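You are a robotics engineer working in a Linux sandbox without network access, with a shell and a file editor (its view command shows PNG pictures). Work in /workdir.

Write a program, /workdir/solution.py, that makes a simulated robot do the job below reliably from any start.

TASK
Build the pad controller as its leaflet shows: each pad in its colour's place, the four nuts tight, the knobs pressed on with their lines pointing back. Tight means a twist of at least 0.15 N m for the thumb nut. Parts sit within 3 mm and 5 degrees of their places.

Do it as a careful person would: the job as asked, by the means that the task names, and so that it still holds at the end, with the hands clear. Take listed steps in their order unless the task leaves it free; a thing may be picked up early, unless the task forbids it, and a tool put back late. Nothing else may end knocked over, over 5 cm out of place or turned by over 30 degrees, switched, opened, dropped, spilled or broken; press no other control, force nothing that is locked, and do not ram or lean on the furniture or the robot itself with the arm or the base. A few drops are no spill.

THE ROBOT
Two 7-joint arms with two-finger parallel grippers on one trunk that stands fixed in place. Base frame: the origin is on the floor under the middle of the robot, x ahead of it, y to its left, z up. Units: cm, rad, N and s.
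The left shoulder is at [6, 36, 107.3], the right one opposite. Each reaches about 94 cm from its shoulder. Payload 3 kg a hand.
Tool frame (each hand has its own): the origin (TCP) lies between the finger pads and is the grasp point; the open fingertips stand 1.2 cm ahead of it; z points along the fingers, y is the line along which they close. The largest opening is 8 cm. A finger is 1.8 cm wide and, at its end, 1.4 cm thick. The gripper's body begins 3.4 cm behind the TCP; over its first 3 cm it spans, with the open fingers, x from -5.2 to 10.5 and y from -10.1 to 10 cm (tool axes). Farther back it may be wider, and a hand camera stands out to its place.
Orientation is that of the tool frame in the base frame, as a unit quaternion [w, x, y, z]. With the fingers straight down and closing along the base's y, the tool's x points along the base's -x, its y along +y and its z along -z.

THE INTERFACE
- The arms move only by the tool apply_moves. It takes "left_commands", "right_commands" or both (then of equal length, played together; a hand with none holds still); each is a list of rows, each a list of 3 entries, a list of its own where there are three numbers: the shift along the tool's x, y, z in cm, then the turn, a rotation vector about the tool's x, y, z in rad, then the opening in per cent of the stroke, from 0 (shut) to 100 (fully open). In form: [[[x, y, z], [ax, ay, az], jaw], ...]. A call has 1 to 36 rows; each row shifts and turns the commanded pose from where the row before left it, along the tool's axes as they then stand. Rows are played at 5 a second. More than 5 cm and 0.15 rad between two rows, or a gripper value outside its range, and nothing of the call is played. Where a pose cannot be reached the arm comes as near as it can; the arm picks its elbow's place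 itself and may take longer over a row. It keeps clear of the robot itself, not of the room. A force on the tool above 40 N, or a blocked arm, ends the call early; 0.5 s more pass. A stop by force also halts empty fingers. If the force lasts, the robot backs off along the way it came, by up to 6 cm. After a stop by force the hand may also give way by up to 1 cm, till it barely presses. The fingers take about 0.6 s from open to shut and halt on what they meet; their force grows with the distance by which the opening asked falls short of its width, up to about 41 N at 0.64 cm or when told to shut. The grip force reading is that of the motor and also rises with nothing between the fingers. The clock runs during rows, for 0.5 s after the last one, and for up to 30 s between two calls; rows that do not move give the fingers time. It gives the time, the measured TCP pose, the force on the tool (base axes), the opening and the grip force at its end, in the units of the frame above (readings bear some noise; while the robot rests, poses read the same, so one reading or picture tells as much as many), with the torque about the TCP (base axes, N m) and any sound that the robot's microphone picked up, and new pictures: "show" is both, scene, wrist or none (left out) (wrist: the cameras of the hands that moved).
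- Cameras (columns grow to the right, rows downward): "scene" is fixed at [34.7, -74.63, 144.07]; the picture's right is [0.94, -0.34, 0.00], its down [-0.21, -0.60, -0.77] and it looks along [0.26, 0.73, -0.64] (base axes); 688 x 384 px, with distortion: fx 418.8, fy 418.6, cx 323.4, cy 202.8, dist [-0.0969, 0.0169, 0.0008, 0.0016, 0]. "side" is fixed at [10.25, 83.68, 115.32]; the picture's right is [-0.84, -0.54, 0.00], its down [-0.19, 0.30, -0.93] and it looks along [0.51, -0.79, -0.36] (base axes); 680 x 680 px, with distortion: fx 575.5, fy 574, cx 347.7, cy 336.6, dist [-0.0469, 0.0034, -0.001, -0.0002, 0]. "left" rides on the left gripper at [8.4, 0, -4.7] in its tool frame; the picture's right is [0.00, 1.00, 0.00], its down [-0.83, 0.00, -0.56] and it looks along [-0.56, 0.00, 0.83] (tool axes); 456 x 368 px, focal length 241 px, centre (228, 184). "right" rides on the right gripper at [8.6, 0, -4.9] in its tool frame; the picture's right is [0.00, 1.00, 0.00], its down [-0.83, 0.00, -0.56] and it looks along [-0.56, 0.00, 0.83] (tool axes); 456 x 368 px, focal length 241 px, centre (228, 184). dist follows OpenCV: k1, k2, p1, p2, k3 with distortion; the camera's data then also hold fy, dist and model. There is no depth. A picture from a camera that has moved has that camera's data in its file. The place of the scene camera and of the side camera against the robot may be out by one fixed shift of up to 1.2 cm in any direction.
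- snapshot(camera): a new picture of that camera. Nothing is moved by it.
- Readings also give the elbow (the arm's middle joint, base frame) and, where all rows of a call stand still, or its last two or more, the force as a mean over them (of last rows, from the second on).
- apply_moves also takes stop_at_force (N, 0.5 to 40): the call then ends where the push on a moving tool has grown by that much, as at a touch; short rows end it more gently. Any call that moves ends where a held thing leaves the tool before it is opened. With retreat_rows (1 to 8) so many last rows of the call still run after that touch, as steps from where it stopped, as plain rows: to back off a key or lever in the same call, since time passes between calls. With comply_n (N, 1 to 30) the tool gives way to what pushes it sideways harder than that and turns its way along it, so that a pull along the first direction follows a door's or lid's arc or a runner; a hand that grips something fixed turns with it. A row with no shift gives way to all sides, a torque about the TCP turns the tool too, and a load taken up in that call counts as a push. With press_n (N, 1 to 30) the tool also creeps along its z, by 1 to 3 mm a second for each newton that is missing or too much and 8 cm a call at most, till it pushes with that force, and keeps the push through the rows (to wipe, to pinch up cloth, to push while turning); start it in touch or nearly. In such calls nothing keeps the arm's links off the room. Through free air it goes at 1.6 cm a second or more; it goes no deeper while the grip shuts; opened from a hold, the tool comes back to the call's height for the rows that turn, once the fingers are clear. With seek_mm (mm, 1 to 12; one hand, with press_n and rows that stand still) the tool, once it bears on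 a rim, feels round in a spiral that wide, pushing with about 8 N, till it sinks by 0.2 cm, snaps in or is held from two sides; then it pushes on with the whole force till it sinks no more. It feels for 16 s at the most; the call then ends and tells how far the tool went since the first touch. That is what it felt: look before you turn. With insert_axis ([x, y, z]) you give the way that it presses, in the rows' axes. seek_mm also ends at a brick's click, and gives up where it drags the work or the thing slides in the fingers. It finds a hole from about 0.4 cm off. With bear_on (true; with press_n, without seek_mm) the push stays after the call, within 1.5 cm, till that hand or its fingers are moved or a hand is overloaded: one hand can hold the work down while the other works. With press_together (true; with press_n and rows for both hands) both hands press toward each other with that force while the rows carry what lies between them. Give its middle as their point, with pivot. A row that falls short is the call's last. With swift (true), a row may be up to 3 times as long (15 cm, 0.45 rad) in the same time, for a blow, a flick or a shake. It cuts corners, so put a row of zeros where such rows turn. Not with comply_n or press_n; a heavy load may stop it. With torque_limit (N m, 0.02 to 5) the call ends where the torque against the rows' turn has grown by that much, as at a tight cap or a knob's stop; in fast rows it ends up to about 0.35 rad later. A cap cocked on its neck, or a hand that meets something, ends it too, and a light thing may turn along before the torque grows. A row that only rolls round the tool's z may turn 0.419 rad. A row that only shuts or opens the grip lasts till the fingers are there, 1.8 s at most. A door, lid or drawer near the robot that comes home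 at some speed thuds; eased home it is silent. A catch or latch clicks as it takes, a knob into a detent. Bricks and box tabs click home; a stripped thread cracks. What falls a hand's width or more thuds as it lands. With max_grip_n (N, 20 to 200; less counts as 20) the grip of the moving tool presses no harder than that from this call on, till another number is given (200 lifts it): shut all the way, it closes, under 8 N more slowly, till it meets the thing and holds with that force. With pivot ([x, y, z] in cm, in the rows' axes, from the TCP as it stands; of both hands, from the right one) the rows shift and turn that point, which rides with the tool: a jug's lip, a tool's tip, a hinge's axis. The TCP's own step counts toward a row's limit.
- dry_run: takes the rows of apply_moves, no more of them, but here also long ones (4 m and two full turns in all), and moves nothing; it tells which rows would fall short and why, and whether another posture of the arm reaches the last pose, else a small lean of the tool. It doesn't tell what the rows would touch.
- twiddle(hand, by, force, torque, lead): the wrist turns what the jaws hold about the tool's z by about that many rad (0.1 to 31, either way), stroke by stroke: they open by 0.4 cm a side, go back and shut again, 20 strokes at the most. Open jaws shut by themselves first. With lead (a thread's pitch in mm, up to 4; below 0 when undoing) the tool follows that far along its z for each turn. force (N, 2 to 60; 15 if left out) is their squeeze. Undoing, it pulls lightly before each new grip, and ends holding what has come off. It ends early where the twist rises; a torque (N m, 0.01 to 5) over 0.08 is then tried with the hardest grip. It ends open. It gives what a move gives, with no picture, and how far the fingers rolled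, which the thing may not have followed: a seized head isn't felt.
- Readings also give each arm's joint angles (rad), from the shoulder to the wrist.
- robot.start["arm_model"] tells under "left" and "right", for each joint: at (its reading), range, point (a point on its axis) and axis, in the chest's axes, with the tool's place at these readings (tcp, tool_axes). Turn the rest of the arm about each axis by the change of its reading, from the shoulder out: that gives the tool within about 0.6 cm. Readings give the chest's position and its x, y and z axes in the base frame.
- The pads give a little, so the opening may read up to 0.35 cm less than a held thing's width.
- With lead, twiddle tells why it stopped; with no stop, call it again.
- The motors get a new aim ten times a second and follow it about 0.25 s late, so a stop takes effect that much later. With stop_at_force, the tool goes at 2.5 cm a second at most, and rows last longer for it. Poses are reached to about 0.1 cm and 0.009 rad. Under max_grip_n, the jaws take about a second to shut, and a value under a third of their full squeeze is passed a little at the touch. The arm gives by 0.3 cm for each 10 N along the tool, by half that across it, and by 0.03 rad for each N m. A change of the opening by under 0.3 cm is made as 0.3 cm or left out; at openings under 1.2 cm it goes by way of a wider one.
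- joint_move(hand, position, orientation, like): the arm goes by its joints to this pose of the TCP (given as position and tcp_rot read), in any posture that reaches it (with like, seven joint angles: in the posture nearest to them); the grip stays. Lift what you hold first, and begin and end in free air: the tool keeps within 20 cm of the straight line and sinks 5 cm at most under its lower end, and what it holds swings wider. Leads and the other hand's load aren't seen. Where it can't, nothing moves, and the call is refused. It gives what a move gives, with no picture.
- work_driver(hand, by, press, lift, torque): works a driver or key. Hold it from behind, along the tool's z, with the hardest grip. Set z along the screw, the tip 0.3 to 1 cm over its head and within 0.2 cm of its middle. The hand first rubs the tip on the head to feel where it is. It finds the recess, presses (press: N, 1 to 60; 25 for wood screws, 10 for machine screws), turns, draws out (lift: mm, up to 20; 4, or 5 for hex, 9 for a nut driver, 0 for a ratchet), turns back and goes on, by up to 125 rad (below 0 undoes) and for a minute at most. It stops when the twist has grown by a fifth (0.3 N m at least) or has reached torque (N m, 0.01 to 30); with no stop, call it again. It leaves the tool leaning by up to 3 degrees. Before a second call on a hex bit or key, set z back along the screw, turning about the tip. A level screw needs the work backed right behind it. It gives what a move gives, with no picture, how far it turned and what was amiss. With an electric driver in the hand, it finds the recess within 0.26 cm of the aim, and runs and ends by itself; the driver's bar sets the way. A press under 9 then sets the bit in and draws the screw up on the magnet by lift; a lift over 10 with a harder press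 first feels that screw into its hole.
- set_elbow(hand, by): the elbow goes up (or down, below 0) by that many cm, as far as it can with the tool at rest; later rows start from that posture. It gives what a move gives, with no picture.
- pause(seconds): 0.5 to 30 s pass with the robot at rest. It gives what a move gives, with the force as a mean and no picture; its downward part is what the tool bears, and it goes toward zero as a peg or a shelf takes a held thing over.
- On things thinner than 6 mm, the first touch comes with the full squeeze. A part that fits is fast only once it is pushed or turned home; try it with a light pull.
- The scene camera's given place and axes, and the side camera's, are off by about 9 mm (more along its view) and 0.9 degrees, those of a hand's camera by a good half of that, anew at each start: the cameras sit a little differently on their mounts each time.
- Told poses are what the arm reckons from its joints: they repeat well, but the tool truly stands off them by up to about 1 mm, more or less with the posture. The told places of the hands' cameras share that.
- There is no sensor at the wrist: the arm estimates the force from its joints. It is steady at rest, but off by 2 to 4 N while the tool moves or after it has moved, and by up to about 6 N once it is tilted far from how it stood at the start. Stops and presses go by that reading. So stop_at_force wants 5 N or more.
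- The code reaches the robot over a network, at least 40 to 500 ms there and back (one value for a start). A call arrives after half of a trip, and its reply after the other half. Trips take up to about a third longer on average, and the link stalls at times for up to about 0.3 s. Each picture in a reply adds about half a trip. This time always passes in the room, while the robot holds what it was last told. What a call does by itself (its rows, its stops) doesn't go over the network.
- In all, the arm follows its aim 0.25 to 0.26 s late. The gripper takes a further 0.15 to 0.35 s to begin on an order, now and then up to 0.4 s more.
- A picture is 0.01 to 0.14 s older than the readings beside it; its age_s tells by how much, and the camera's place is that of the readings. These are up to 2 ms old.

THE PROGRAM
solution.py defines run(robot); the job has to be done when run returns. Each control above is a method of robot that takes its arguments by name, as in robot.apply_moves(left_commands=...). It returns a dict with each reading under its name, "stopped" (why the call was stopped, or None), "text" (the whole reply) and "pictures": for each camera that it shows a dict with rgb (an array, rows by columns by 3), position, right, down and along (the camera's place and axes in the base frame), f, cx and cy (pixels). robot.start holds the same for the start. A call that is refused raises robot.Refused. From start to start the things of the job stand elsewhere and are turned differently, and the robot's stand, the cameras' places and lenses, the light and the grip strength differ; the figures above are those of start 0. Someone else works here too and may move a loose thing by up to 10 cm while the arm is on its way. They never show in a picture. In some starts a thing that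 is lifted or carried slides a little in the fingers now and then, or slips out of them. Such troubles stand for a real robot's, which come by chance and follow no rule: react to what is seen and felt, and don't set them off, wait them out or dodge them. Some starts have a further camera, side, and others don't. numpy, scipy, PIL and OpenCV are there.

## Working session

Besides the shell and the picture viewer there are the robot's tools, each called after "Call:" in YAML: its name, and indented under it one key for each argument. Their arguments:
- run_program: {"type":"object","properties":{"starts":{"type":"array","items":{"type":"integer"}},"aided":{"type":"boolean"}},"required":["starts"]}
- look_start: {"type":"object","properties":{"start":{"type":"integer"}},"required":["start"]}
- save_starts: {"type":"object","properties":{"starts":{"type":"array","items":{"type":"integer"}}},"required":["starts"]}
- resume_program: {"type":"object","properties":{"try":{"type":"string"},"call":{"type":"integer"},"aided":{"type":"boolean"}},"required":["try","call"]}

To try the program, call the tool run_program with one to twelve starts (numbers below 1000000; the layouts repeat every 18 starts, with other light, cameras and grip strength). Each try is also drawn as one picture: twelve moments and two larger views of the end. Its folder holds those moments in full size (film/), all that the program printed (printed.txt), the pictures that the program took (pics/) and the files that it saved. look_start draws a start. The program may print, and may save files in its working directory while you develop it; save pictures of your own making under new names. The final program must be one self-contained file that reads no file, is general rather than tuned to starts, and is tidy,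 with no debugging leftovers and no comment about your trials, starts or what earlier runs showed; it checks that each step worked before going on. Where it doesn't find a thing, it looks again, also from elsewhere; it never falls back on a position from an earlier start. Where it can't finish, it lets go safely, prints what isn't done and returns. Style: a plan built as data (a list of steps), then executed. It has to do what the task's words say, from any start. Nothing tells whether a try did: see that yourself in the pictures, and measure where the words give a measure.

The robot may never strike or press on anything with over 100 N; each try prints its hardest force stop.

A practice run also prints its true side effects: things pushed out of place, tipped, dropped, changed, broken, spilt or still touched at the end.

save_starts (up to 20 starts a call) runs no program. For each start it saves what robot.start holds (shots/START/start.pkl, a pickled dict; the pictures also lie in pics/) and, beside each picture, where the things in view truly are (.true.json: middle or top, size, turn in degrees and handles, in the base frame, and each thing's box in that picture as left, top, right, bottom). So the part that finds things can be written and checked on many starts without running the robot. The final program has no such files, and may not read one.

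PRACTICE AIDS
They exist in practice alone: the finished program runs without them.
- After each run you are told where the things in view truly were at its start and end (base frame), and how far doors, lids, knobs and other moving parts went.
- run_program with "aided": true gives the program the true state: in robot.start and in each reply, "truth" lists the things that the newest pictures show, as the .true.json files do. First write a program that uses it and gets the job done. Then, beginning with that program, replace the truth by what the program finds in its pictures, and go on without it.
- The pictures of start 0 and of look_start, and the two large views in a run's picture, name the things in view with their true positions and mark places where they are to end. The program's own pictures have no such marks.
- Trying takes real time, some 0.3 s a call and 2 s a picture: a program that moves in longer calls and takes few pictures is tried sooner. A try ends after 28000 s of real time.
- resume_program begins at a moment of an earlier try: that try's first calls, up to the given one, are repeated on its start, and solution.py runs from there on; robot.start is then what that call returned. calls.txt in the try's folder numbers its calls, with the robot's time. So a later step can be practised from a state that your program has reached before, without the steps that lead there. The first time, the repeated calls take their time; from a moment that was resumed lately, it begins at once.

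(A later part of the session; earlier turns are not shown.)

Call:
run_program:
  starts: [36,37,38,39,40,41,44,46,47,48,51,53]
  aided: true

```text
start 36: the program ran to its end; ended at 1850 s after 932 calls; force stops 0; side effects: none; picture: runs/032_start36/film.png
truly, at the start (base frame, cm): pad circuit board middle [68.9, 32.8, 77.3], turned 7.0 degrees; face plate middle [67.0, -17.7, 76.1], turned 176.0 degrees; yellow drum pad middle [61.4, 3.8, 74.7], turned -79.0 degrees; purple drum pad middle [57.6, 12.1, 74.7], turned 33.0 degrees; purple drum pad middle [48.4, -8.2, 74.7], turned -61.0 degrees; blue drum pad middle [50.4, 7.8, 74.7], turned 64.0 degrees; red drum pad middle [51.0, 20.0, 74.7], turned -24.0 degrees; yellow drum pad middle [55.3, 1.3, 74.7], turned 98.0 degrees; red drum pad middle [58.7, -4.9, 74.7], turned -67.0 degrees; blue drum pad middle [57.4, 19.2, 74.7], turned 116.0 degrees; thumb nut middle [59.3, -33.4, 74.7], turned -135.0 degrees; thumb nut middle [65.3, -38.5, 74.7], turned 54.0 degrees; thumb nut middle [53.2, -37.6, 74.7], turned 56.0 degrees; thumb nut middle [71.3, -30.8, 74.7], turned 43.0 degrees; black knob middle [55.3, 44.5, 74.9], turned -83.0 degrees; black knob middle [68.9, 46.0, 74.9], turned -67.0 degrees
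truly, at the end (base frame, cm): pad circuit board middle [68.3, 7.9, 76.9], turned -89.0 degrees; face plate middle [68.3, 7.9, 76.6], turned -89.0 degrees; yellow drum pad middle [63.9, 10.0, 76.5], turned -89.0 degrees; purple drum pad middle [68.3, 10.1, 76.5], turned 1.0 degrees; purple drum pad middle [68.4, 5.7, 76.5], turned 1.0 degrees; blue drum pad middle [64.1, 1.2, 76.5], turned -179.0 degrees; red drum pad middle [63.8, 14.4, 76.5], turned -89.0 degrees; yellow drum pad middle [68.2, 14.5, 76.5], turned 1.0 degrees; red drum pad middle [64.0, 5.6, 76.5], turned -89.0 degrees; blue drum pad middle [68.5, 1.3, 76.5], turned 91.0 degrees; thumb nut middle [63.5, -3.3, 77.5], turned -91.0 degrees; thumb nut middle [73.5, -3.0, 77.5], turned -109.0 degrees; thumb nut middle [63.0, 18.9, 77.5], turned 64.0 degrees; thumb nut middle [73.0, 19.2, 77.5], turned -34.0 degrees; black knob middle [73.2, 8.0, 77.7], turned -90.0 degrees; black knob middle [73.1, 13.2, 77.7], turned -90.0 degrees
The controller is built.
calls 932 pics 132 sim 1850.3 real 2113 cpu 41

start 37: the program ran to its end; ended at 1454 s after 627 calls; force stops 0; side effects: none; picture: runs/032_start37/film.png
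truly, at the start (base frame, cm): pad circuit board middle [67.0, 18.3, 77.3], turned 4.0 degrees; face plate middle [64.0, -30.0, 76.1], turned -179.0 degrees; yellow drum pad middle [57.1, -10.6, 74.7], turned -99.0 degrees; purple drum pad middle [45.9, 17.8, 74.7], turned 109.0 degrees; purple drum pad middle [46.5, -14.5, 74.7], turned -59.0 degrees; blue drum pad middle [55.0, 5.0, 74.7], turned 43.0 degrees; red drum pad middle [43.6, -27.4, 74.7], turned 107.0 degrees; yellow drum pad middle [57.3, -4.6, 74.7], turned -98.0 degrees; red drum pad middle [53.2, -16.9, 74.7], turned -80.0 degrees; blue drum pad middle [45.4, -0.6, 74.7], turned -125.0 degrees; thumb nut middle [48.9, -41.5, 74.7], turned 145.0 degrees; thumb nut middle [48.2, -36.7, 74.7], turned -108.0 degrees; thumb nut middle [55.6, -41.3, 74.7], turned -66.0 degrees; thumb nut middle [81.2, -31.8, 74.7], turned -96.0 degrees; black knob middle [48.6, 27.8, 74.9], turned -33.0 degrees; black knob middle [53.4, 33.0, 74.9], turned -138.0 degrees
truly, at the end (base frame, cm): pad circuit board middle [66.5, -7.0, 76.9], turned -90.0 degrees; face plate middle [66.5, -7.0, 76.6], turned -90.0 degrees; yellow drum pad middle [62.1, -4.8, 76.5], turned -90.0 degrees; purple drum pad middle [66.5, -9.2, 76.5], turned 90.0 degrees; purple drum pad middle [66.5, -4.8, 76.5], turned 0.0 degrees; blue drum pad middle [62.1, -13.6, 76.5], turned 90.0 degrees; red drum pad middle [62.1, -9.2, 76.5], turned -90.0 degrees; yellow drum pad middle [66.5, -0.4, 76.5], turned -180.0 degrees; red drum pad middle [62.1, -0.4, 76.5], turned 0.0 degrees; blue drum pad middle [66.5, -13.6, 76.5], turned 0.0 degrees; thumb nut middle [48.9, -41.5, 74.7], turned 145.0 degrees; thumb nut middle [61.5, -18.1, 77.5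], turned -150.0 degrees; thumb nut middle [71.5, -18.1, 77.5], turned 128.0 degrees; thumb nut middle [71.5, 4.1, 77.5], turned -158.0 degrees; black knob middle [48.6, 27.8, 74.9], turned -33.0 degrees; black knob middle [53.4, 33.0, 74.9], turned -138.0 degrees
tighten nut 2: the right wrist didn't turn as far as it should
tighten nut 2: the right hand didn't get where it was sent
tighten nut 2: the right hand didn't get where it was sent
tighten nut 2: the right hand didn't get where it was sent
tighten nut 2: the right hand didn't get where it was sent
tighten nut 2: the right hand didn't get where it was sent
tighten nut 2: the right hand didn't get where it was sent
tighten nut 2: the right hand didn't get where it was sent
Not done: tighten nut 2; tighten nut 3; press on knob 1; press on knob 2; press on knob 3
calls 627 pics 98 sim 1453.7 real 1534 cpu 30

start 38: the program ran to its end; ended at 1747 s after 933 calls; force stops 0; side effects: none; picture: runs/032_start38/film.png
truly, at the start (base frame, cm): pad circuit board middle [58.5, 13.7, 77.3], turned 5.0 degrees; face plate middle [58.9, -39.1, 76.1], turned -179.0 degrees; yellow drum pad middle [45.8, -10.5, 74.7], turned -94.0 degrees; purple drum pad middle [40.8, 16.3, 74.7], turned -153.0 degrees; purple drum pad middle [50.4, -22.8, 74.7], turned -6.0 degrees; blue drum pad middle [48.6, -28.4, 74.7], turned -88.0 degrees; red drum pad middle [37.4, -14.7, 74.7], turned -81.0 degrees; yellow drum pad middle [42.0, -0.5, 74.7], turned -35.0 degrees; red drum pad middle [50.1, -3.4, 74.7], turned -66.0 degrees; blue drum pad middle [52.1, -12.6, 74.7], turned 131.0 degrees; thumb nut middle [47.8, -49.8, 74.7], turned -157.0 degrees; thumb nut middle [41.0, -23.9, 74.7], turned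 24.0 degrees; thumb nut middle [42.0, -56.1, 74.7], turned -174.0 degrees; thumb nut middle [76.3, -54.7, 74.7], turned 68.0 degrees; black knob middle [44.3, 26.2, 74.9], turned -70.0 degrees; black knob middle [49.6, 27.7, 74.9], turned -108.0 degrees
truly, at the end (base frame, cm): pad circuit board middle [59.7, -11.8, 76.9], turned -90.0 degrees; face plate middle [59.6, -11.8, 76.6], turned -90.0 degrees; yellow drum pad middle [59.6, -5.2, 76.5], turned -180.0 degrees; purple drum pad middle [59.7, -14.0, 76.5], turned -180.0 degrees; purple drum pad middle [59.7, -9.6, 76.5], turned 90.0 degrees; blue drum pad middle [59.7, -18.4, 76.5], turned 0.0 degrees; red drum pad middle [55.3, -14.1, 76.5], turned -90.0 degrees; yellow drum pad middle [55.3, -9.7, 76.5], turned 0.0 degrees; red drum pad middle [55.2, -5.3, 76.5], turned 0.0 degrees; blue drum pad middle [55.3, -18.5, 76.5], turned 90.0 degrees; thumb nut middle [54.6, -23.0, 77.5], turned 151.0 degrees; thumb nut middle [64.6, -0.7, 77.5], turned -22.0 degrees; thumb nut middle [54.6, -0.8, 77.5], turned 160.0 degrees; thumb nut middle [64.6, -22.9, 77.5], turned -44.0 degrees; black knob middle [64.6, -17.0, 77.7], turned -92.0 degrees; black knob middle [64.6, -11.8, 77.7], turned -92.0 degrees
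lay the board on the base: the fingers didn't close on the board
The controller is built.
calls 933 pics 130 sim 1746.8 real 1978 cpu 41

start 39: the program ran to its end; ended at 1713 s after 857 calls; force stops 0; side effects: none; picture: runs/032_start39/film.png
truly, at the start (base frame, cm): pad circuit board middle [61.2, 21.0, 77.3], turned -2.0 degrees; face plate middle [64.1, -26.6, 76.1], turned -180.0 degrees; yellow drum pad middle [50.9, -7.9, 74.7], turned -106.0 degrees; purple drum pad middle [50.6, 9.3, 74.7], turned -130.0 degrees; purple drum pad middle [39.8, -16.3, 74.7], turned -81.0 degrees; blue drum pad middle [46.2, 3.0, 74.7], turned 166.0 degrees; red drum pad middle [39.8, 25.1, 74.7], turned 119.0 degrees; yellow drum pad middle [42.8, 31.6, 74.7], turned 12.0 degrees; red drum pad middle [46.5, -14.4, 74.7], turned 119.0 degrees; blue drum pad middle [43.8, 9.4, 74.7], turned 163.0 degrees; thumb nut middle [43.0, -24.8, 74.7], turned -95.0 degrees; thumb nut middle [76.7, -42.9, 74.7], turned 12.0 degrees; thumb nut middle [45.2, -20.2, 74.7], turned 147.0 degrees; thumb nut middle [56.2, -48.2, 74.7], turned 17.0 degrees; black knob middle [43.4, 37.9, 74.9], turned -45.0 degrees; black knob middle [56.5, 36.2, 74.9], turned -151.0 degrees
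truly, at the end (base frame, cm): pad circuit board middle [60.4, -2.0, 76.9], turned -90.0 degrees; face plate middle [60.4, -1.9, 76.6], turned -90.0 degrees; yellow drum pad middle [60.4, 4.6, 76.5], turned -180.0 degrees; purple drum pad middle [60.4, 0.2, 76.5], turned -180.0 degrees; purple drum pad middle [60.4, -4.2, 76.5], turned 0.0 degrees; blue drum pad middle [60.5, -8.6, 76.5], turned -180.0 degrees; red drum pad middle [56.0, -4.2, 76.5], turned 90.0 degrees; yellow drum pad middle [56.0, 0.2, 76.5], turned 90.0 degrees; red drum pad middle [56.0, 4.6, 76.5], turned 90.0 degrees; blue drum pad middle [56.1, -8.6, 76.5], turned -180.0 degrees; thumb nut middle [55.5, -13.1, 77.5], turned -147.0 degrees; thumb nut middle [65.5, -13.0, 77.5], turned -16.0 degrees; thumb nut middle [65.4, 9.1, 77.5], turned 97.0 degrees; thumb nut middle [55.4, 9.1, 77.5], turned 92.0 degrees; black knob middle [65.3, -7.2, 77.7], turned -91.0 degrees; black knob middle [65.3, -2.0, 77.7], turned -91.0 degrees
bring the base within reach: the purple isn't as it was seen
The controller is built.
calls 857 pics 122 sim 1713.2 real 1988 cpu 37

start 40: the program ran to its end; ended at 1831 s after 914 calls; force stops 0; side effects: none; picture: runs/032_start40/film.png
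truly, at the start (base frame, cm): pad circuit board middle [72.5, 28.0, 77.3], turned 0.0 degrees; face plate middle [74.1, -27.2, 76.1], turned -176.0 degrees; yellow drum pad middle [66.0, 4.9, 74.7], turned 49.0 degrees; purple drum pad middle [54.9, 18.1, 74.7], turned -68.0 degrees; purple drum pad middle [56.7, -2.8, 74.7], turned -75.0 degrees; blue drum pad middle [55.2, 26.3, 74.7], turned -81.0 degrees; red drum pad middle [57.3, -33.7, 74.7], turned -77.0 degrees; yellow drum pad middle [56.9, -20.2, 74.7], turned -92.0 degrees; red drum pad middle [64.6, -3.3, 74.7], turned -65.0 degrees; blue drum pad middle [64.0, 13.6, 74.7], turned 66.0 degrees; thumb nut middle [64.6, -13.2, 74.7], turned -15.0 degrees; thumb nut middle [54.9, -24.8, 74.7], turned -82.0 degrees; thumb nut middle [66.8, -45.5, 74.7], turned 34.0 degrees; thumb nut middle [76.5, -41.6, 74.7], turned -62.0 degrees; black knob middle [56.4, 33.0, 74.9], turned 116.0 degrees; black knob middle [82.0, 43.7, 74.9], turned 26.0 degrees
truly, at the end (base frame, cm): pad circuit board middle [69.6, 3.2, 76.9], turned -90.0 degrees; face plate middle [69.6, 3.1, 76.6], turned -90.0 degrees; yellow drum pad middle [69.6, 9.8, 76.5], turned -90.0 degrees; purple drum pad middle [69.5, 0.9, 76.5], turned 0.0 degrees; purple drum pad middle [69.6, 5.4, 76.5], turned -90.0 degrees; blue drum pad middle [65.2, -3.4, 76.5], turned -90.0 degrees; red drum pad middle [65.1, 1.0, 76.5], turned -90.0 degrees; yellow drum pad middle [65.1, 5.4, 76.5], turned -90.0 degrees; red drum pad middle [65.2, 9.8, 76.5], turned -90.0 degrees; blue drum pad middle [69.5, -3.4, 76.5], turned 0.0 degrees; thumb nut middle [74.6, 14.2, 77.5], turned -41.0 degrees; thumb nut middle [64.5, -8.0, 77.5], turned 19.0 degrees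; thumb nut middle [64.6, 14.2, 77.5], turned 90.0 degrees; thumb nut middle [74.5, -8.0, 77.5], turned 94.0 degrees; black knob middle [74.5, 8.3, 77.7], turned -89.0 degrees; black knob middle [74.5, 3.1, 77.7], turned -89.0 degrees
The controller is built.
calls 914 pics 123 sim 1830.8 real 2024 cpu 39

start 41: the program ran to its end; ended at 1931 s after 946 calls; force stops 0; side effects: none; picture: runs/032_start41/film.png
truly, at the start (base frame, cm): pad circuit board middle [73.9, 32.5, 77.3], turned -5.0 degrees; face plate middle [75.1, -19.2, 76.1], turned -178.0 degrees; yellow drum pad middle [58.5, 12.8, 74.7], turned -177.0 degrees; purple drum pad middle [62.3, 3.8, 74.7], turned 12.0 degrees; purple drum pad middle [57.4, -15.2, 74.7], turned 20.0 degrees; blue drum pad middle [65.7, 15.1, 74.7], turned -106.0 degrees; red drum pad middle [54.4, 1.7, 74.7], turned -179.0 degrees; yellow drum pad middle [55.2, 35.0, 74.7], turned -65.0 degrees; red drum pad middle [62.9, -3.3, 74.7], turned -110.0 degrees; blue drum pad middle [53.2, 16.2, 74.7], turned 87.0 degrees; thumb nut middle [63.7, -30.3, 74.7], turned -93.0 degrees; thumb nut middle [55.6, -28.9, 74.7], turned 70.0 degrees; thumb nut middle [73.2, -32.5, 74.7], turned -137.0 degrees; thumb nut middle [86.6, -31.0, 74.7], turned 46.0 degrees; black knob middle [57.8, 46.4, 74.9], turned -15.0 degrees; black knob middle [74.7, 46.6, 74.9], turned 94.0 degrees
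truly, at the end (base frame, cm): pad circuit board middle [67.9, 8.0, 76.9], turned -90.0 degrees; face plate middle [67.9, 8.0, 76.6], turned -90.0 degrees; yellow drum pad middle [67.9, 14.6, 76.5], turned 90.0 degrees; purple drum pad middle [67.9, 10.2, 76.5], turned 0.0 degrees; purple drum pad middle [67.9, 5.8, 76.5], turned 90.0 degrees; blue drum pad middle [63.5, 1.4, 76.5], turned -90.0 degrees; red drum pad middle [63.5, 14.6, 76.5], turned -180.0 degrees; yellow drum pad middle [63.5, 10.2, 76.5], turned -90.0 degrees; red drum pad middle [63.5, 5.8, 76.5], turned -90.0 degrees; blue drum pad middle [68.0, 1.4, 76.5], turned -180.0 degrees; thumb nut middle [72.8, 19.2, 77.5], turned -133.0 degrees; thumb nut middle [62.9, -3.1, 77.5], turned 46.0 degrees; thumb nut middle [72.9, -3.0, 77.5], turned -153.0 degrees; thumb nut middle [62.8, 19.1, 77.5], turned 63.0 degrees; black knob middle [72.8, 8.1, 77.7], turned -91.0 degrees; black knob middle [72.8, 13.3, 77.7], turned -91.0 degrees
tighten nut 3: the nut has slipped out of the fingers
The controller is built.
calls 946 pics 135 sim 1930.9 real 2132 cpu 42

start 44: the program ran to its end; ended at 1926 s after 926 calls; force stops 0; side effects: none; picture: runs/032_start44/film.png
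truly, at the start (base frame, cm): pad circuit board middle [68.3, 17.0, 77.3], turned 0.0 degrees; face plate middle [67.2, -29.5, 76.1], turned -180.0 degrees; yellow drum pad middle [60.7, -14.5, 74.7], turned -69.0 degrees; purple drum pad middle [55.5, 2.2, 74.7], turned 4.0 degrees; purple drum pad middle [50.0, -19.2, 74.7], turned -80.0 degrees; blue drum pad middle [61.3, -0.3, 74.7], turned -68.0 degrees; red drum pad middle [60.5, -7.0, 74.7], turned 78.0 degrees; yellow drum pad middle [54.3, -6.7, 74.7], turned -91.0 degrees; red drum pad middle [48.6, -33.5, 74.7], turned -130.0 degrees; blue drum pad middle [52.0, 20.7, 74.7], turned -43.0 degrees; thumb nut middle [60.8, -51.8, 74.7], turned -133.0 degrees; thumb nut middle [52.1, -40.2, 74.7], turned -90.0 degrees; thumb nut middle [61.9, -43.4, 74.7], turned 138.0 degrees; thumb nut middle [77.9, -41.0, 74.7], turned -96.0 degrees; black knob middle [53.0, 28.2, 74.9], turned -65.0 degrees; black knob middle [80.9, 27.5, 74.9], turned 52.0 degrees
truly, at the end (base frame, cm): pad circuit board middle [69.0, -7.0, 76.9], turned -90.0 degrees; face plate middle [68.9, -7.0, 76.6], turned -90.0 degrees; yellow drum pad middle [69.0, -0.4, 76.5], turned 0.0 degrees; purple drum pad middle [69.0, -4.8, 76.5], turned 90.0 degrees; purple drum pad middle [69.0, -9.2, 76.5], turned 0.0 degrees; blue drum pad middle [69.0, -13.6, 76.5], turned 0.0 degrees; red drum pad middle [64.6, -0.4, 76.5], turned 0.0 degrees; yellow drum pad middle [64.6, -4.8, 76.5], turned -90.0 degrees; red drum pad middle [64.6, -9.2, 76.5], turned -90.0 degrees; blue drum pad middle [64.6, -13.6, 76.5], turned 0.0 degrees; thumb nut middle [64.0, 4.1, 77.5], turned -33.0 degrees; thumb nut middle [63.9, -18.1, 77.5], turned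 -90.0 degrees; thumb nut middle [73.9, -18.1, 77.5], turned 151.0 degrees; thumb nut middle [74.0, 4.1, 77.5], turned -138.0 degrees; black knob middle [73.9, -12.2, 77.7], turned -89.0 degrees; black knob middle [73.9, -1.8, 77.7], turned -90.0 degrees
seat pad 1: the yellow isn't as it was seen
The controller is built.
calls 926 pics 131 sim 1925.5 real 2109 cpu 39

start 46: the program ran to its end; ended at 1891 s after 902 calls; force stops 0; side effects: none; picture: runs/032_start46/film.png
truly, at the start (base frame, cm): pad circuit board middle [64.5, 27.1, 77.3], turned -2.0 degrees; face plate middle [66.6, -24.1, 76.1], turned 174.0 degrees; yellow drum pad middle [53.4, 7.6, 74.7], turned 119.0 degrees; purple drum pad middle [47.7, 17.5, 74.7], turned 151.0 degrees; purple drum pad middle [47.2, -10.4, 74.7], turned -94.0 degrees; blue drum pad middle [54.9, 1.8, 74.7], turned -94.0 degrees; red drum pad middle [45.7, -3.2, 74.7], turned 92.0 degrees; yellow drum pad middle [44.8, -19.0, 74.7], turned -122.0 degrees; red drum pad middle [56.1, -45.7, 74.7], turned -28.0 degrees; blue drum pad middle [46.6, 32.5, 74.7], turned -144.0 degrees; thumb nut middle [49.7, -47.6, 74.7], turned 13.0 degrees; thumb nut middle [46.4, -33.8, 74.7], turned 121.0 degrees; thumb nut middle [84.6, -26.5, 74.7], turned -3.0 degrees; thumb nut middle [77.1, -45.8, 74.7], turned -66.0 degrees; black knob middle [47.3, 41.5, 74.9], turned -148.0 degrees; black knob middle [65.9, 41.5, 74.9], turned -83.0 degrees
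truly, at the end (base frame, cm): pad circuit board middle [65.8, 3.1, 76.9], turned -89.0 degrees; face plate middle [65.7, 3.1, 76.6], turned -89.0 degrees; yellow drum pad middle [65.7, 9.7, 76.5], turned 1.0 degrees; purple drum pad middle [65.7, 5.3, 76.5], turned -180.0 degrees; purple drum pad middle [65.8, 0.9, 76.5], turned -89.0 degrees; blue drum pad middle [65.8, -3.5, 76.5], turned -89.0 degrees; red drum pad middle [61.3, 9.6, 76.5], turned -179.0 degrees; yellow drum pad middle [61.3, 5.2, 76.5], turned -89.0 degrees; red drum pad middle [61.4, 0.8, 76.5], turned -179.0 degrees; blue drum pad middle [61.4, -3.5, 76.5], turned -179.0 degrees; thumb nut middle [60.9, -8.1, 77.5], turned -72.0 degrees; thumb nut middle [70.7, 14.2, 77.5], turned 76.0 degrees; thumb nut middle [60.7, 14.1, 77.5], turned -44.0 degrees; thumb nut middle [70.9, -8.0, 77.5], turned -76.0 degrees; black knob middle [70.7, -2.1, 77.7], turned -88.0 degrees; black knob middle [70.6, 8.3, 77.7], turned -88.0 degrees
tighten nut 1: the nut has slipped out of the fingers
The controller is built.
calls 902 pics 128 sim 1891.3 real 2104 cpu 40

start 47: the program ran to its end; ended at 1871 s after 907 calls; force stops 0; side effects: none; picture: runs/032_start47/film.png
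truly, at the start (base frame, cm): pad circuit board middle [68.9, 17.3, 77.3], turned 3.0 degrees; face plate middle [67.6, -32.6, 76.1], turned -179.0 degrees; yellow drum pad middle [53.2, -46.7, 74.7], turned 117.0 degrees; purple drum pad middle [51.0, 5.2, 74.7], turned 108.0 degrees; purple drum pad middle [50.7, -21.5, 74.7], turned 175.0 degrees; blue drum pad middle [60.6, 3.0, 74.7], turned 133.0 degrees; red drum pad middle [57.6, -15.4, 74.7], turned -61.0 degrees; yellow drum pad middle [53.7, -2.5, 74.7], turned 10.0 degrees; red drum pad middle [59.5, -4.7, 74.7], turned 100.0 degrees; blue drum pad middle [51.7, 32.7, 74.7], turned -101.0 degrees; thumb nut middle [62.6, -20.0, 74.7], turned 64.0 degrees; thumb nut middle [65.6, -46.8, 74.7], turned -175.0 degrees; thumb nut middle [50.8, -34.1, 74.7], turned 122.0 degrees; thumb nut middle [87.9, -37.4, 74.7], turned 84.0 degrees; black knob middle [52.6, 26.5, 74.9], turned -45.0 degrees; black knob middle [61.7, 31.8, 74.9], turned -166.0 degrees
truly, at the end (base frame, cm): pad circuit board middle [67.8, -7.2, 76.9], turned -91.0 degrees; face plate middle [67.8, -7.2, 76.6], turned -91.0 degrees; yellow drum pad middle [63.4, -4.9, 76.5], turned 89.0 degrees; purple drum pad middle [67.8, -5.0, 76.5], turned 89.0 degrees; purple drum pad middle [67.8, -9.4, 76.5], turned 179.0 degrees; blue drum pad middle [67.7, -13.8, 76.5], turned -91.0 degrees; red drum pad middle [63.5, -0.5, 76.5], turned -1.0 degrees; yellow drum pad middle [67.8, -0.6, 76.5], turned -91.0 degrees; red drum pad middle [63.4, -9.3, 76.5], turned -91.0 degrees; blue drum pad middle [63.3, -13.7, 76.5], turned -91.0 degrees; thumb nut middle [72.9, 3.9, 77.5], turned 36.0 degrees; thumb nut middle [72.6, -18.3, 77.5],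 turned 49.0 degrees; thumb nut middle [62.6, -18.2, 77.5], turned -177.0 degrees; thumb nut middle [62.9, 4.0, 77.5], turned 106.0 degrees; black knob middle [72.7, -7.2, 77.7], turned -92.0 degrees; black knob middle [72.6, -12.4, 77.7], turned -92.0 degrees
The controller is built.
calls 907 pics 123 sim 1870.7 real 2065 cpu 38

start 48: the program ran to its end; ended at 2077 s after 876 calls; force stops 1, the hardest at 41 N; side effects: none; picture: runs/032_start48/film.png
truly, at the start (base frame, cm): pad circuit board middle [70.4, 29.5, 77.3], turned -1.0 degrees; face plate middle [67.5, -22.0, 76.1], turned -180.0 degrees; yellow drum pad middle [52.4, 23.9, 74.7], turned 123.0 degrees; purple drum pad middle [50.8, 37.6, 74.7], turned 111.0 degrees; purple drum pad middle [48.9, -9.6, 74.7], turned 54.0 degrees; blue drum pad middle [60.2, 4.3, 74.7], turned -118.0 degrees; red drum pad middle [60.8, -2.4, 74.7], turned -82.0 degrees; yellow drum pad middle [51.4, 15.0, 74.7], turned 32.0 degrees; red drum pad middle [49.6, -24.3, 74.7], turned -163.0 degrees; blue drum pad middle [59.0, 12.0, 74.7], turned -87.0 degrees; thumb nut middle [55.8, -10.3, 74.7], turned -64.0 degrees; thumb nut middle [91.1, -18.9, 74.7], turned 163.0 degrees; thumb nut middle [70.4, -34.5, 74.7], turned 98.0 degrees; thumb nut middle [78.3, -36.5, 74.7], turned 122.0 degrees; black knob middle [51.7, 29.2, 74.9], turned -83.0 degrees; black knob middle [61.6, 41.1, 74.9], turned -127.0 degrees
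truly, at the end (base frame, cm): pad circuit board middle [68.6, 3.1, 76.9], turned -90.0 degrees; face plate middle [68.6, 3.1, 76.6], turned -90.0 degrees; yellow drum pad middle [64.2, 5.2, 76.5], turned 90.0 degrees; purple drum pad middle [68.6, 0.9, 76.5], turned -180.0 degrees; purple drum pad middle [68.6, 5.3, 76.5], turned 0.0 degrees; blue drum pad middle [68.7, -3.5, 76.5], turned -180.0 degrees; red drum pad middle [64.2, 9.6, 76.5], turned -180.0 degrees; yellow drum pad middle [68.6, 9.7, 76.5], turned -90.0 degrees; red drum pad middle [64.2, 0.8, 76.5], turned -180.0 degrees; blue drum pad middle [64.3, -3.5, 76.5], turned -90.0 degrees; thumb nut middle [73.6, 14.2, 77.5], turned -44.0 degrees; thumb nut middle [63.6, 14.1, 77.5], turned 57.0 degrees; thumb nut middle [63.6, -8.1, 77.5], turned 83.0 degrees; thumb nut middle [73.6, -8.0, 77.5], turned -11.0 degrees; black knob middle [73.5, 8.3, 77.7], turned -89.0 degrees; black knob middle [73.5, 3.1, 77.7], turned -89.0 degrees
The controller is built.
calls 876 pics 122 sim 2077.2 real 2279 cpu 37

start 51: the program ran to its end; ended at 2388 s after 1082 calls; force stops 1, the hardest at 40 N; side effects: none; picture: runs/032_start51/film.png
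truly, at the start (base frame, cm): pad circuit board middle [73.3, 12.6, 77.3], turned -2.0 degrees; face plate middle [74.6, -35.1, 76.1], turned -177.0 degrees; yellow drum pad middle [60.0, -47.9, 74.7], turned 99.0 degrees; purple drum pad middle [56.3, 13.3, 74.7], turned -55.0 degrees; purple drum pad middle [61.7, -16.9, 74.7], turned -87.0 degrees; blue drum pad middle [64.2, -2.5, 74.7], turned 157.0 degrees; red drum pad middle [64.3, -10.3, 74.7], turned -112.0 degrees; yellow drum pad middle [53.8, 1.3, 74.7], turned -57.0 degrees; red drum pad middle [55.8, -12.5, 74.7], turned -5.0 degrees; blue drum pad middle [58.0, -26.3, 74.7], turned -50.0 degrees; thumb nut middle [58.9, -42.4, 74.7], turned 161.0 degrees; thumb nut middle [68.5, -46.2, 74.7], turned 64.0 degrees; thumb nut middle [73.8, -49.5, 74.7], turned 53.0 degrees; thumb nut middle [86.4, -49.2, 74.7], turned 158.0 degrees; black knob middle [55.2, 23.8, 74.9], turned -52.0 degrees; black knob middle [68.2, 25.6, 74.9], turned -128.0 degrees
truly, at the end (base frame, cm): pad circuit board middle [65.2, -11.8, 76.9], turned -91.0 degrees; face plate middle [65.2, -11.8, 76.6], turned -91.0 degrees; yellow drum pad middle [60.8, -9.6, 76.5], turned 89.0 degrees; purple drum pad middle [65.2, -9.6, 76.5], turned -91.0 degrees; purple drum pad middle [65.2, -14.0, 76.5], turned -90.0 degrees; blue drum pad middle [60.7, -18.4, 76.5], turned 180.0 degrees; red drum pad middle [60.9, -5.2, 76.5], turned 0.0 degrees; yellow drum pad middle [65.2, -5.2, 76.5], turned 179.0 degrees; red drum pad middle [60.8, -14.0, 76.5], turned -91.0 degrees; blue drum pad middle [65.1, -18.4, 76.5], turned -1.0 degrees; thumb nut middle [70.2, -0.8, 77.5], turned 175.0 degrees; thumb nut middle [60.0, -22.9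, 77.5], turned -54.0 degrees; thumb nut middle [70.0, -23.0, 77.5], turned 78.0 degrees; thumb nut middle [60.2, -0.7, 77.5], turned 96.0 degrees; black knob middle [70.0, -17.1, 77.7], turned -91.0 degrees; black knob middle [70.1, -6.7, 77.7], turned -91.0 degrees
lay the face plate over the pads: the plate has slipped out of the fingers
lay the face plate over the pads: the plate has slipped out of the fingers
lay the face plate over the pads: the plate has slipped out of the fingers
tighten nut 2: the nut isn't tight
The controller is built.
calls 1082 pics 169 sim 2387.8 real 2541 cpu 60

start 53: the program ran to its end; ended at 1887 s after 953 calls; force stops 0; side effects: none; picture: runs/032_start53/film.png
truly, at the start (base frame, cm): pad circuit board middle [78.0, 17.4, 77.3], turned 2.0 degrees; face plate middle [80.1, -36.5, 76.1], turned 174.0 degrees; yellow drum pad middle [67.3, -6.7, 74.7], turned 23.0 degrees; purple drum pad middle [57.5, 11.5, 74.7], turned 61.0 degrees; purple drum pad middle [58.1, -23.7, 74.7], turned 171.0 degrees; blue drum pad middle [56.5, 1.8, 74.7], turned 17.0 degrees; red drum pad middle [56.6, -16.0, 74.7], turned -54.0 degrees; yellow drum pad middle [56.7, -3.6, 74.7], turned -97.0 degrees; red drum pad middle [66.6, -24.3, 74.7], turned 9.0 degrees; blue drum pad middle [62.4, -0.6, 74.7], turned -161.0 degrees; thumb nut middle [62.1, -43.0, 74.7], turned 164.0 degrees; thumb nut middle [63.3, -15.3, 74.7], turned 33.0 degrees; thumb nut middle [65.3, -48.1, 74.7], turned -115.0 degrees; thumb nut middle [89.9, -14.0, 74.7], turned -141.0 degrees; black knob middle [55.6, 25.7, 74.9], turned -31.0 degrees; black knob middle [65.3, 30.2, 74.9], turned -152.0 degrees
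truly, at the end (base frame, cm): pad circuit board middle [69.0, -6.8, 76.9], turned -90.0 degrees; face plate middle [68.9, -6.8, 76.6], turned -90.0 degrees; yellow drum pad middle [64.6, -4.6, 76.5], turned 90.0 degrees; purple drum pad middle [69.0, -4.6, 76.5], turned 89.0 degrees; purple drum pad middle [69.0, -9.0, 76.5], turned -90.0 degrees; blue drum pad middle [64.5, -13.4, 76.5], turned -90.0 degrees; red drum pad middle [64.6, -0.2, 76.5], turned 0.0 degrees; yellow drum pad middle [69.0, -0.2, 76.5], turned -90.0 degrees; red drum pad middle [64.5, -9.0, 76.5], turned 90.0 degrees; blue drum pad middle [68.9, -13.4, 76.5], turned -90.0 degrees; thumb nut middle [63.9, -18.0, 77.5], turned 65.0 degrees; thumb nut middle [74.0, 4.2, 77.5], turned 49.0 degrees; thumb nut middle [73.9, -18.0, 77.5], turned -177.0 degrees; thumb nut middle [64.0, 4.2, 77.5], turned 100.0 degrees; black knob middle [73.9, -1.7, 77.7], turned -91.0 degrees; black knob middle [73.9, -6.9, 77.7], turned -91.0 degrees
bring the base within reach: the blue isn't as it was seen
The controller is built.
calls 953 pics 134 sim 1887.2 real 2016 cpu 42
```

View /workdir/runs/032_start36/film.png

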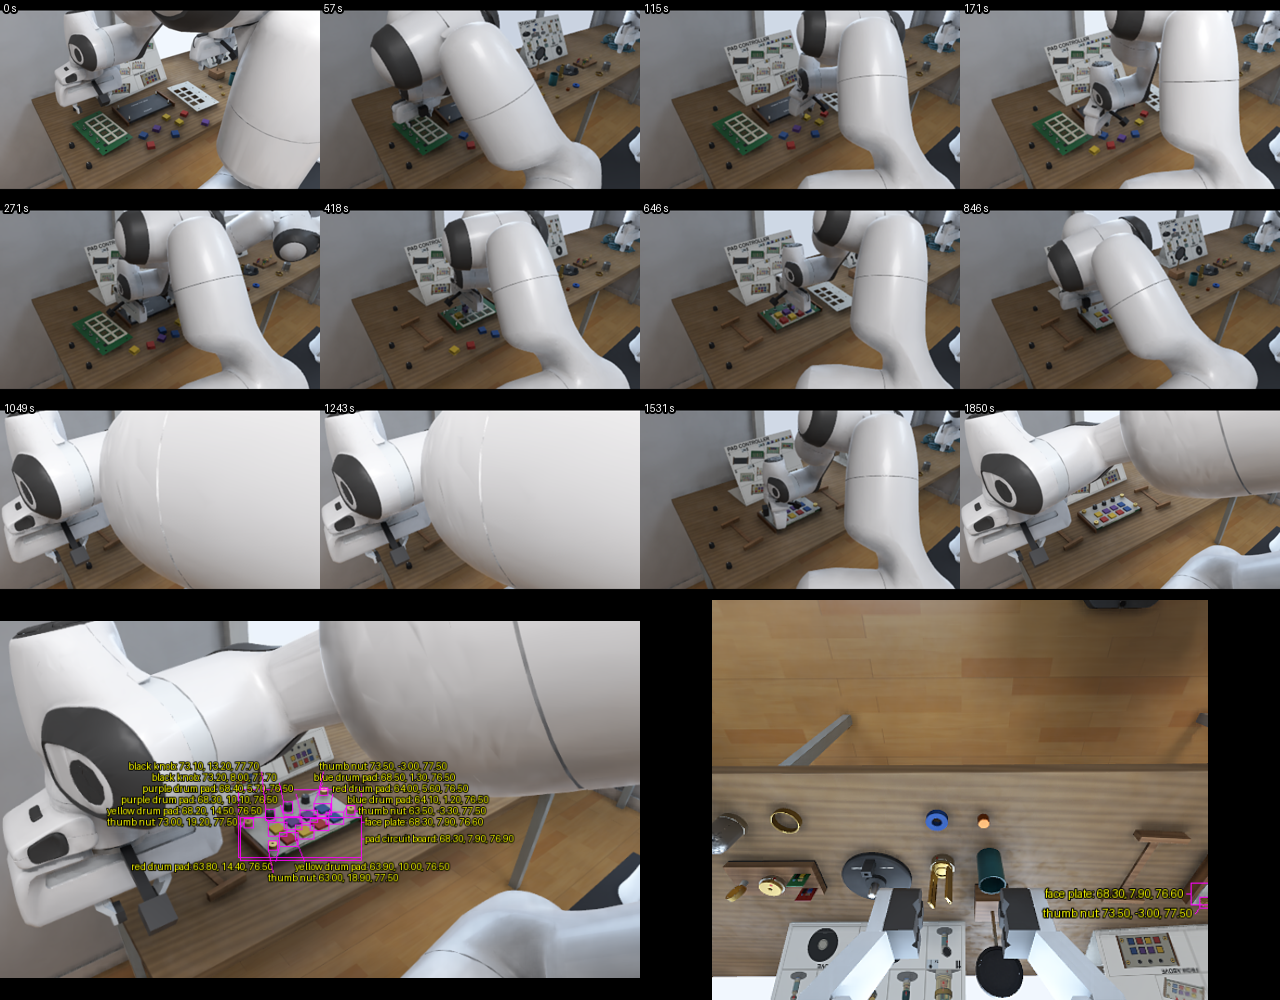

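```bash
cd /workdir; awk '/== tighten nut 2/{p=1} p' runs/032_start37/log.txt | grep -v "mv r lower\|mv r settle" | cut -c1-250 | sed -n '14,70p'; for r in runs/032_*; do echo $r $(grep -c "> unwind" $r/log.txt) $(grep -c TEXT $r/log.txt); done
```

```text
 551 > bring_over right (11.1, 5.0) 2.6 [0.    0.262 0.524 0.785 1.047 1.309 1.571 1.833 2.094 2.356 2.618 2.88  3.142 3.403 3.665 3.927 4.189 4.451 4.712 4.974 5.236 5.498 5.76  6.021]
 552     mv r travel [ 71.54 -18.02  80.9 ] e [-0.04  0.05 -0.05] [-0.006  0.     0.002] F [ 0.1 -1.4  1.4] w 1.86 g 42.7 q 0.7 0.8 -0.5 1.6 0.5 0.8 0.1
 553   pic right bring_over<g [71.540 -18.030 80.912 y-0.154 t-0.001 -0.007]
 553   inhand nut  [-0.057 -0.     1.628] d [-0.    -0.    -0.023] [-0. -0. -0.]
 553   fit bring_over 404 [66.562 -7.066 76.655 y-1.567 t0.000 0.000] d [-0.037 -0.072 -0.045] 0.001 share 0.97 71
 553 > fit_on right [71.610 -18.144 76.655 y-1.828 t0.000 0.000] 1.45 0.75
 557   pic right fit_on<g [71.600 -18.120 79.362 y-0.158 t0.000 0.000]
 557   inhand nut  [-0.057 -0.     1.626] d [-0.     0.    -0.002] [-0. -0.  0.]
 557 > wiggle [71.553 -18.135 78.281 y-0.158 t-0.000 -0.000] 0.12 0.03
 558     mv r wiggle [ 71.6  -18.13  79.13] e [ 0.05  0.01 -0.01] [ 0.004  0.004 -0.003] F [-1.6  0.7  0.7] w 1.86 g 43.0 q 0.7 0.9 -0.5 1.6 0.5 0.8 0.1
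 561     mv r set_jaw [ 71.55 -18.1   78.83] e [0.01 0.05 0.39] [ 0.002  0.004 -0.003] F [0.2 0.7 3.1] w 2.76 g 0.1 q 0.7 0.9 -0.5 1.6 0.5 0.8 0.1
 562     mv r release [ 71.55 -18.16  79.23] e [ 0.01 -0.01 -0.01] [ 0.002  0.002 -0.003] F [-1.5  1.3  0.1] w 2.76 g 0.0 q 0.7 0.9 -0.5 1.6 0.5 0.8 0.1
 563     mv r release [ 71.58 -18.14  82.5 ] e [0.04 0.01 0.06] [ 0.002  0.004 -0.003] F [-1.7 -0.2  0.4] w 2.76 g 0.1 q 0.7 0.8 -0.5 1.7 0.5 0.8 0.1
 564     mv r travel [ 71.61 -18.21  82.72] e [ 0.   -0.07  0.02] [-0.002 -0.002  0.002] F [0.1 1.5 2.2] w 3.96 g 0.0 q 0.7 0.8 -0.6 1.7 0.5 0.8 0.4
 565   pic right inspect<inspect [71.610 -18.220 82.722 y-0.448 t0.001 -0.004]
 566     mv r travel [ 71.63 -18.11  82.71] e [0.02 0.03 0.01] [-0.002 -0.001 -0.002] F [0.2 2.3 0.9] w 3.96 g 0.1 q 0.3 0.7 -0.0 1.7 0.0 0.8 -2.3
 567   pic right inspect<inspect [71.610 -18.110 82.682 y2.547 t0.001 -0.004]
 567   fit inspect  [71.633 -18.138 77.179 y-1.557 t0.000 0.000] d [0.023 0.007 0.479] 0.009 share 0.74 90
 567   fit inspect  [71.634 -18.138 77.180 y-1.526 t0.000 0.000] d [ 0.024  0.006 -0.02 ] 0.041 share 0.75 92
 567   inspect nut 0.480 [71.634 -18.138 77.180 y-1.526 t0.000 0.000] askew 2.3 true [ 71.6 -18.1  77.9] 137.0 tilt 0 [77.2, 78.7]
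 568     mv r set_jaw [ 71.61 -18.11  82.69] e [-0.01  0.01 -0.02] [-0.001 -0.001 -0.003] F [0.2 2.3 0.8] w 2.56 g 0.0 q 0.3 0.7 -0.0 1.7 0.0 0.8 -2.3
 570     mv r stroke [ 71.62 -18.14  78.81] e [-0.01 -0.   -0.02] [ 0.002 -0.004  0.002] F [-1.7  0.1  2.7] w 2.56 g 0.0 q 0.2 0.8 0.1 1.7 -0.1 0.7 -3.0
 571     mv r set_jaw [ 71.61 -18.11  78.83] e [-0.02  0.03  0.01] [ 0.001 -0.002  0.001] F [-0.6  0.8  2.6] w 1.92 g 21.6 q 0.2 0.8 0.1 1.7 -0.1 0.7 -3.0
 573     mv r set_jaw [ 71.62 -18.09  78.78] e [-0.01  0.05 -0.04] [ 0.001 -0.002  0.002] F [0.  1.1 2.5] w 2.6 g 0.1 q 0.9 1.0 -0.7 1.6 0.8 0.9 1.1
 575     mv r stroke [ 71.64 -18.11  78.77] e [ 0.01  0.03 -0.  ] [ 0.006  0.001 -0.002] F [0.8 1.2 0.6] w 2.6 g 0.1 q 0.2 0.8 0.1 1.7 -0.1 0.7 -3.0
 576     mv r set_jaw [ 71.64 -18.11  78.78] e [0.   0.01 0.01] [-0.007 -0.003 -0.001] F [ 0.6  1.2 -0.5] w 1.94 g 17.3 q 0.2 0.8 0.1 1.7 -0.1 0.7 -3.0
 578     mv r set_jaw [ 71.6  -18.09  78.74] e [-0.04  0.03 -0.03] [ 0.001 -0.001  0.004] F [-0.8  0.4  0.2] w 2.64 g 0.1 q 0.8 1.0 -0.7 1.6 0.8 0.9 1.1
 580     mv r stroke [ 71.63 -18.12  78.73] e [-0.    0.02  0.02] [-0.004 -0.    -0.   ] F [0.5 3.1 0.8] w 2.64 g 0.1 q 0.2 0.8 0.1 1.7 -0.1 0.7 -3.0
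 581     mv r set_jaw [ 71.63 -18.13  78.62] e [-0.  -0.  -0.1] [-0.002  0.002 -0.   ] F [-0.6  1.5  1.5] w 1.94 g 20.8 q 0.2 0.8 0.1 1.7 -0.1 0.7 -3.0
 583     mv r set_jaw [ 71.68 -18.13  78.64] e [ 0.05 -0.   -0.08] [-0.001  0.003  0.003] F [-1.   1.9  0.1] w 2.64 g 0.0 q 0.9 1.0 -0.7 1.6 0.8 0.9 1.1
 585     mv r stroke [ 71.64 -18.13  78.58] e [ 0.01  0.01 -0.07] [-0.004  0.002  0.004] F [-0.4  1.3  0.6] w 2.64 g 0.1 q 0.2 0.8 0.1 1.7 -0.1 0.7 -3.0
 586     mv r set_jaw [ 71.63 -18.13  78.58] e [-0.01  0.   -0.03] [-0.002  0.001  0.002] F [-0.2  1.2  0.6] w 1.92 g 16.6 q 0.2 0.8 0.1 1.7 -0.1 0.7 -3.0
 588     mv r set_jaw [ 71.65 -18.14  78.6 ] e [ 0.01 -0.01 -0.01] [ 0.003 -0.001 -0.005] F [-0.7  1.3  0.6] w 2.6 g 0.1 q 0.9 1.0 -0.7 1.6 0.8 0.9 1.1
 590     mv r stroke [ 71.62 -18.15  78.58] e [-0.01 -0.01 -0.01] [-0.002 -0.002 -0.002] F [ 0.8  0.9 -0.2] w 2.6 g 0.0 q 0.2 0.8 0.1 1.7 -0.1 0.7 -3.0
 591     mv r set_jaw [ 71.62 -18.13  78.58] e [-0.01  0.02 -0.01] [-0.001 -0.001  0.001] F [ 0.2  1.1 -0.2] w 1.9 g 20.3 q 0.2 0.8 0.1 1.7 -0.1 0.7 -3.0
 593     mv r set_jaw [ 71.65 -18.15  78.55] e [ 0.02 -0.   -0.04] [ 0.002 -0.001 -0.001] F [0.7 1.3 0.4] w 2.6 g 0.0 q 0.9 1.0 -0.7 1.6 0.8 0.9 1.1
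 595     mv r stroke [ 71.67 -18.18  78.5 ] e [ 0.04 -0.04 -0.04] [ 0.004  0.    -0.   ] F [0.9 0.9 2. ] w 2.6 g 0.2 q 0.2 0.8 0.1 1.7 -0.1 0.7 -3.0
 596     mv r set_jaw [ 71.66 -18.14  78.5 ] e [ 0.    0.02 -0.01] [ 0.002  0.    -0.   ] F [1.7 1.6 1.9] w 1.92 g 21.2 q 0.2 0.8 0.1 1.7 -0.1 0.7 -3.0
 598     mv r set_jaw [ 71.64 -18.17  78.56] e [-0.02 -0.01  0.05] [-0.004  0.001  0.006] F [-1.4  2.  -0.2] w 2.62 g 0.0 q 0.9 1.0 -0.7 1.6 0.8 0.9 1.1
 600     mv r stroke [ 71.64 -18.13  78.5 ] e [0.01 0.01 0.02] [-0.002 -0.     0.002] F [-0.3  0.3  0.8] w 2.62 g 0.1 q 0.2 0.8 0.1 1.7 -0.1 0.7 -3.0
 601     mv r set_jaw [ 71.63 -18.13  78.5 ] e [-0.01  0.    0.01] [-0.001 -0.     0.001] F [-0.3  0.3  0.8] w 1.94 g 16.6 q 0.2 0.8 0.1 1.7 -0.1 0.7 -3.0
 603     mv r set_jaw [ 71.61 -18.14  78.48] e [-0.03 -0.01 -0.01] [ 0.003 -0.001  0.003] F [1.2 1.1 1.6] w 2.64 g 0.1 q 0.9 1.0 -0.7 1.6 0.8 0.9 1.1
 605     mv r stroke [ 71.64 -18.13  78.41] e [ 0.01  0.01 -0.01] [ 0.002  0.004 -0.   ] F [-0.2 -0.1 -0.3] w 2.64 g 0.1 q 0.2 0.8 0.1 1.6 -0.1 0.7 -3.0
 606     mv r set_jaw [ 71.64 -18.15  78.42] e [ 0.   -0.02  0.01] [ 0.001  0.002 -0.   ] F [-0.6  0.   0.2] w 1.92 g 21.0 q 0.2 0.8 0.1 1.6 -0.1 0.7 -3.0
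 608     mv r set_jaw [ 71.59 -18.11  78.42] e [-0.05  0.02  0.01] [ 0.002 -0.002  0.   ] F [-2.2  1.8  1.4] w 2.58 g 0.0 q 0.9 1.0 -0.7 1.6 0.8 0.9 1.1
 610     mv r stroke [ 71.67 -18.15  78.4 ] e [ 0.04 -0.01  0.04] [-0.    -0.     0.002] F [0.9 0.  0.9] w 2.58 g 0.1 q 0.2 0.8 0.1 1.7 -0.1 0.7 -3.0
 611     mv r set_jaw [ 71.66 -18.15  78.39] e [ 0.   -0.    0.01] [-0.    -0.     0.001] F [0.6 0.1 0.6] w 1.92 g 16.5 q 0.2 0.8 0.1 1.7 -0.1 0.7 -3.0
 613     mv r set_jaw [ 71.62 -18.14  78.41] e [-0.04  0.01  0.03] [ 0.002 -0.001  0.002] F [0.6 0.7 1.5] w 2.64 g 0.1 q 0.9 1.0 -0.7 1.6 0.8 0.9 1.1
 614   twiddle fingers rolled: 3.892; strokes: 9 [71.54, -18.1, 78.58] 2.093 [-0.05, -0.16, 0.16]
 615   STOP twiddle the arm has no room for the strokes None
 615   twiddle fingers rolled: 0.035; strokes: 5; stopped: the arm has no room for the strokes [71.54, -18.1, 78.59] 2.093 [-0.05, -0.11, 0.15]
 616     mv r set_jaw [ 71.54 -18.1   78.51] e [-0. -0. -0.] [ 0.001 -0.002  0.   ] F [-0.6  1.5  1.7] w 2.56 g 0.0 q 1.2 1.4 -1.2 1.6 1.4 1.3 2.1
 617   TEXT right hand out of reach, approached as far as the arm can: row 1 (row 1: joint 7 at its end (1 is at the shoulder); short by 0.0 cm and 0.401 rad)
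 617 !! the right wrist didn't turn as far as it should
 617 == recover
 618   TEXT right hand out of reach, approached as far as the arm can: row 1 (row 1: joint 7 at its end (1 is at the shoulder); short by 0.6 cm and 0.0 rad)
 618     mv r unload [ 71.54 -18.11  78.51] e [-0.   -0.01 -3.  ] [-0. -0. -0.] F [-0.6  1.5  1.7] w 2.56 g 0.0 q 1.2 1.4 -1.2 1.6 1.4 1.3 2.1
runs/032_start36 0 3
runs/032_start37 0 11
runs/032_start38 2 3
runs/032_start39 2 3
runs/032_start40 1 3
runs/032_start41 0 3
runs/032_start44 1 3
runs/032_start46 2 3
runs/032_start47 2 3
runs/032_start48 0 64
runs/032_start51 1 12
runs/032_start53 0 3
```

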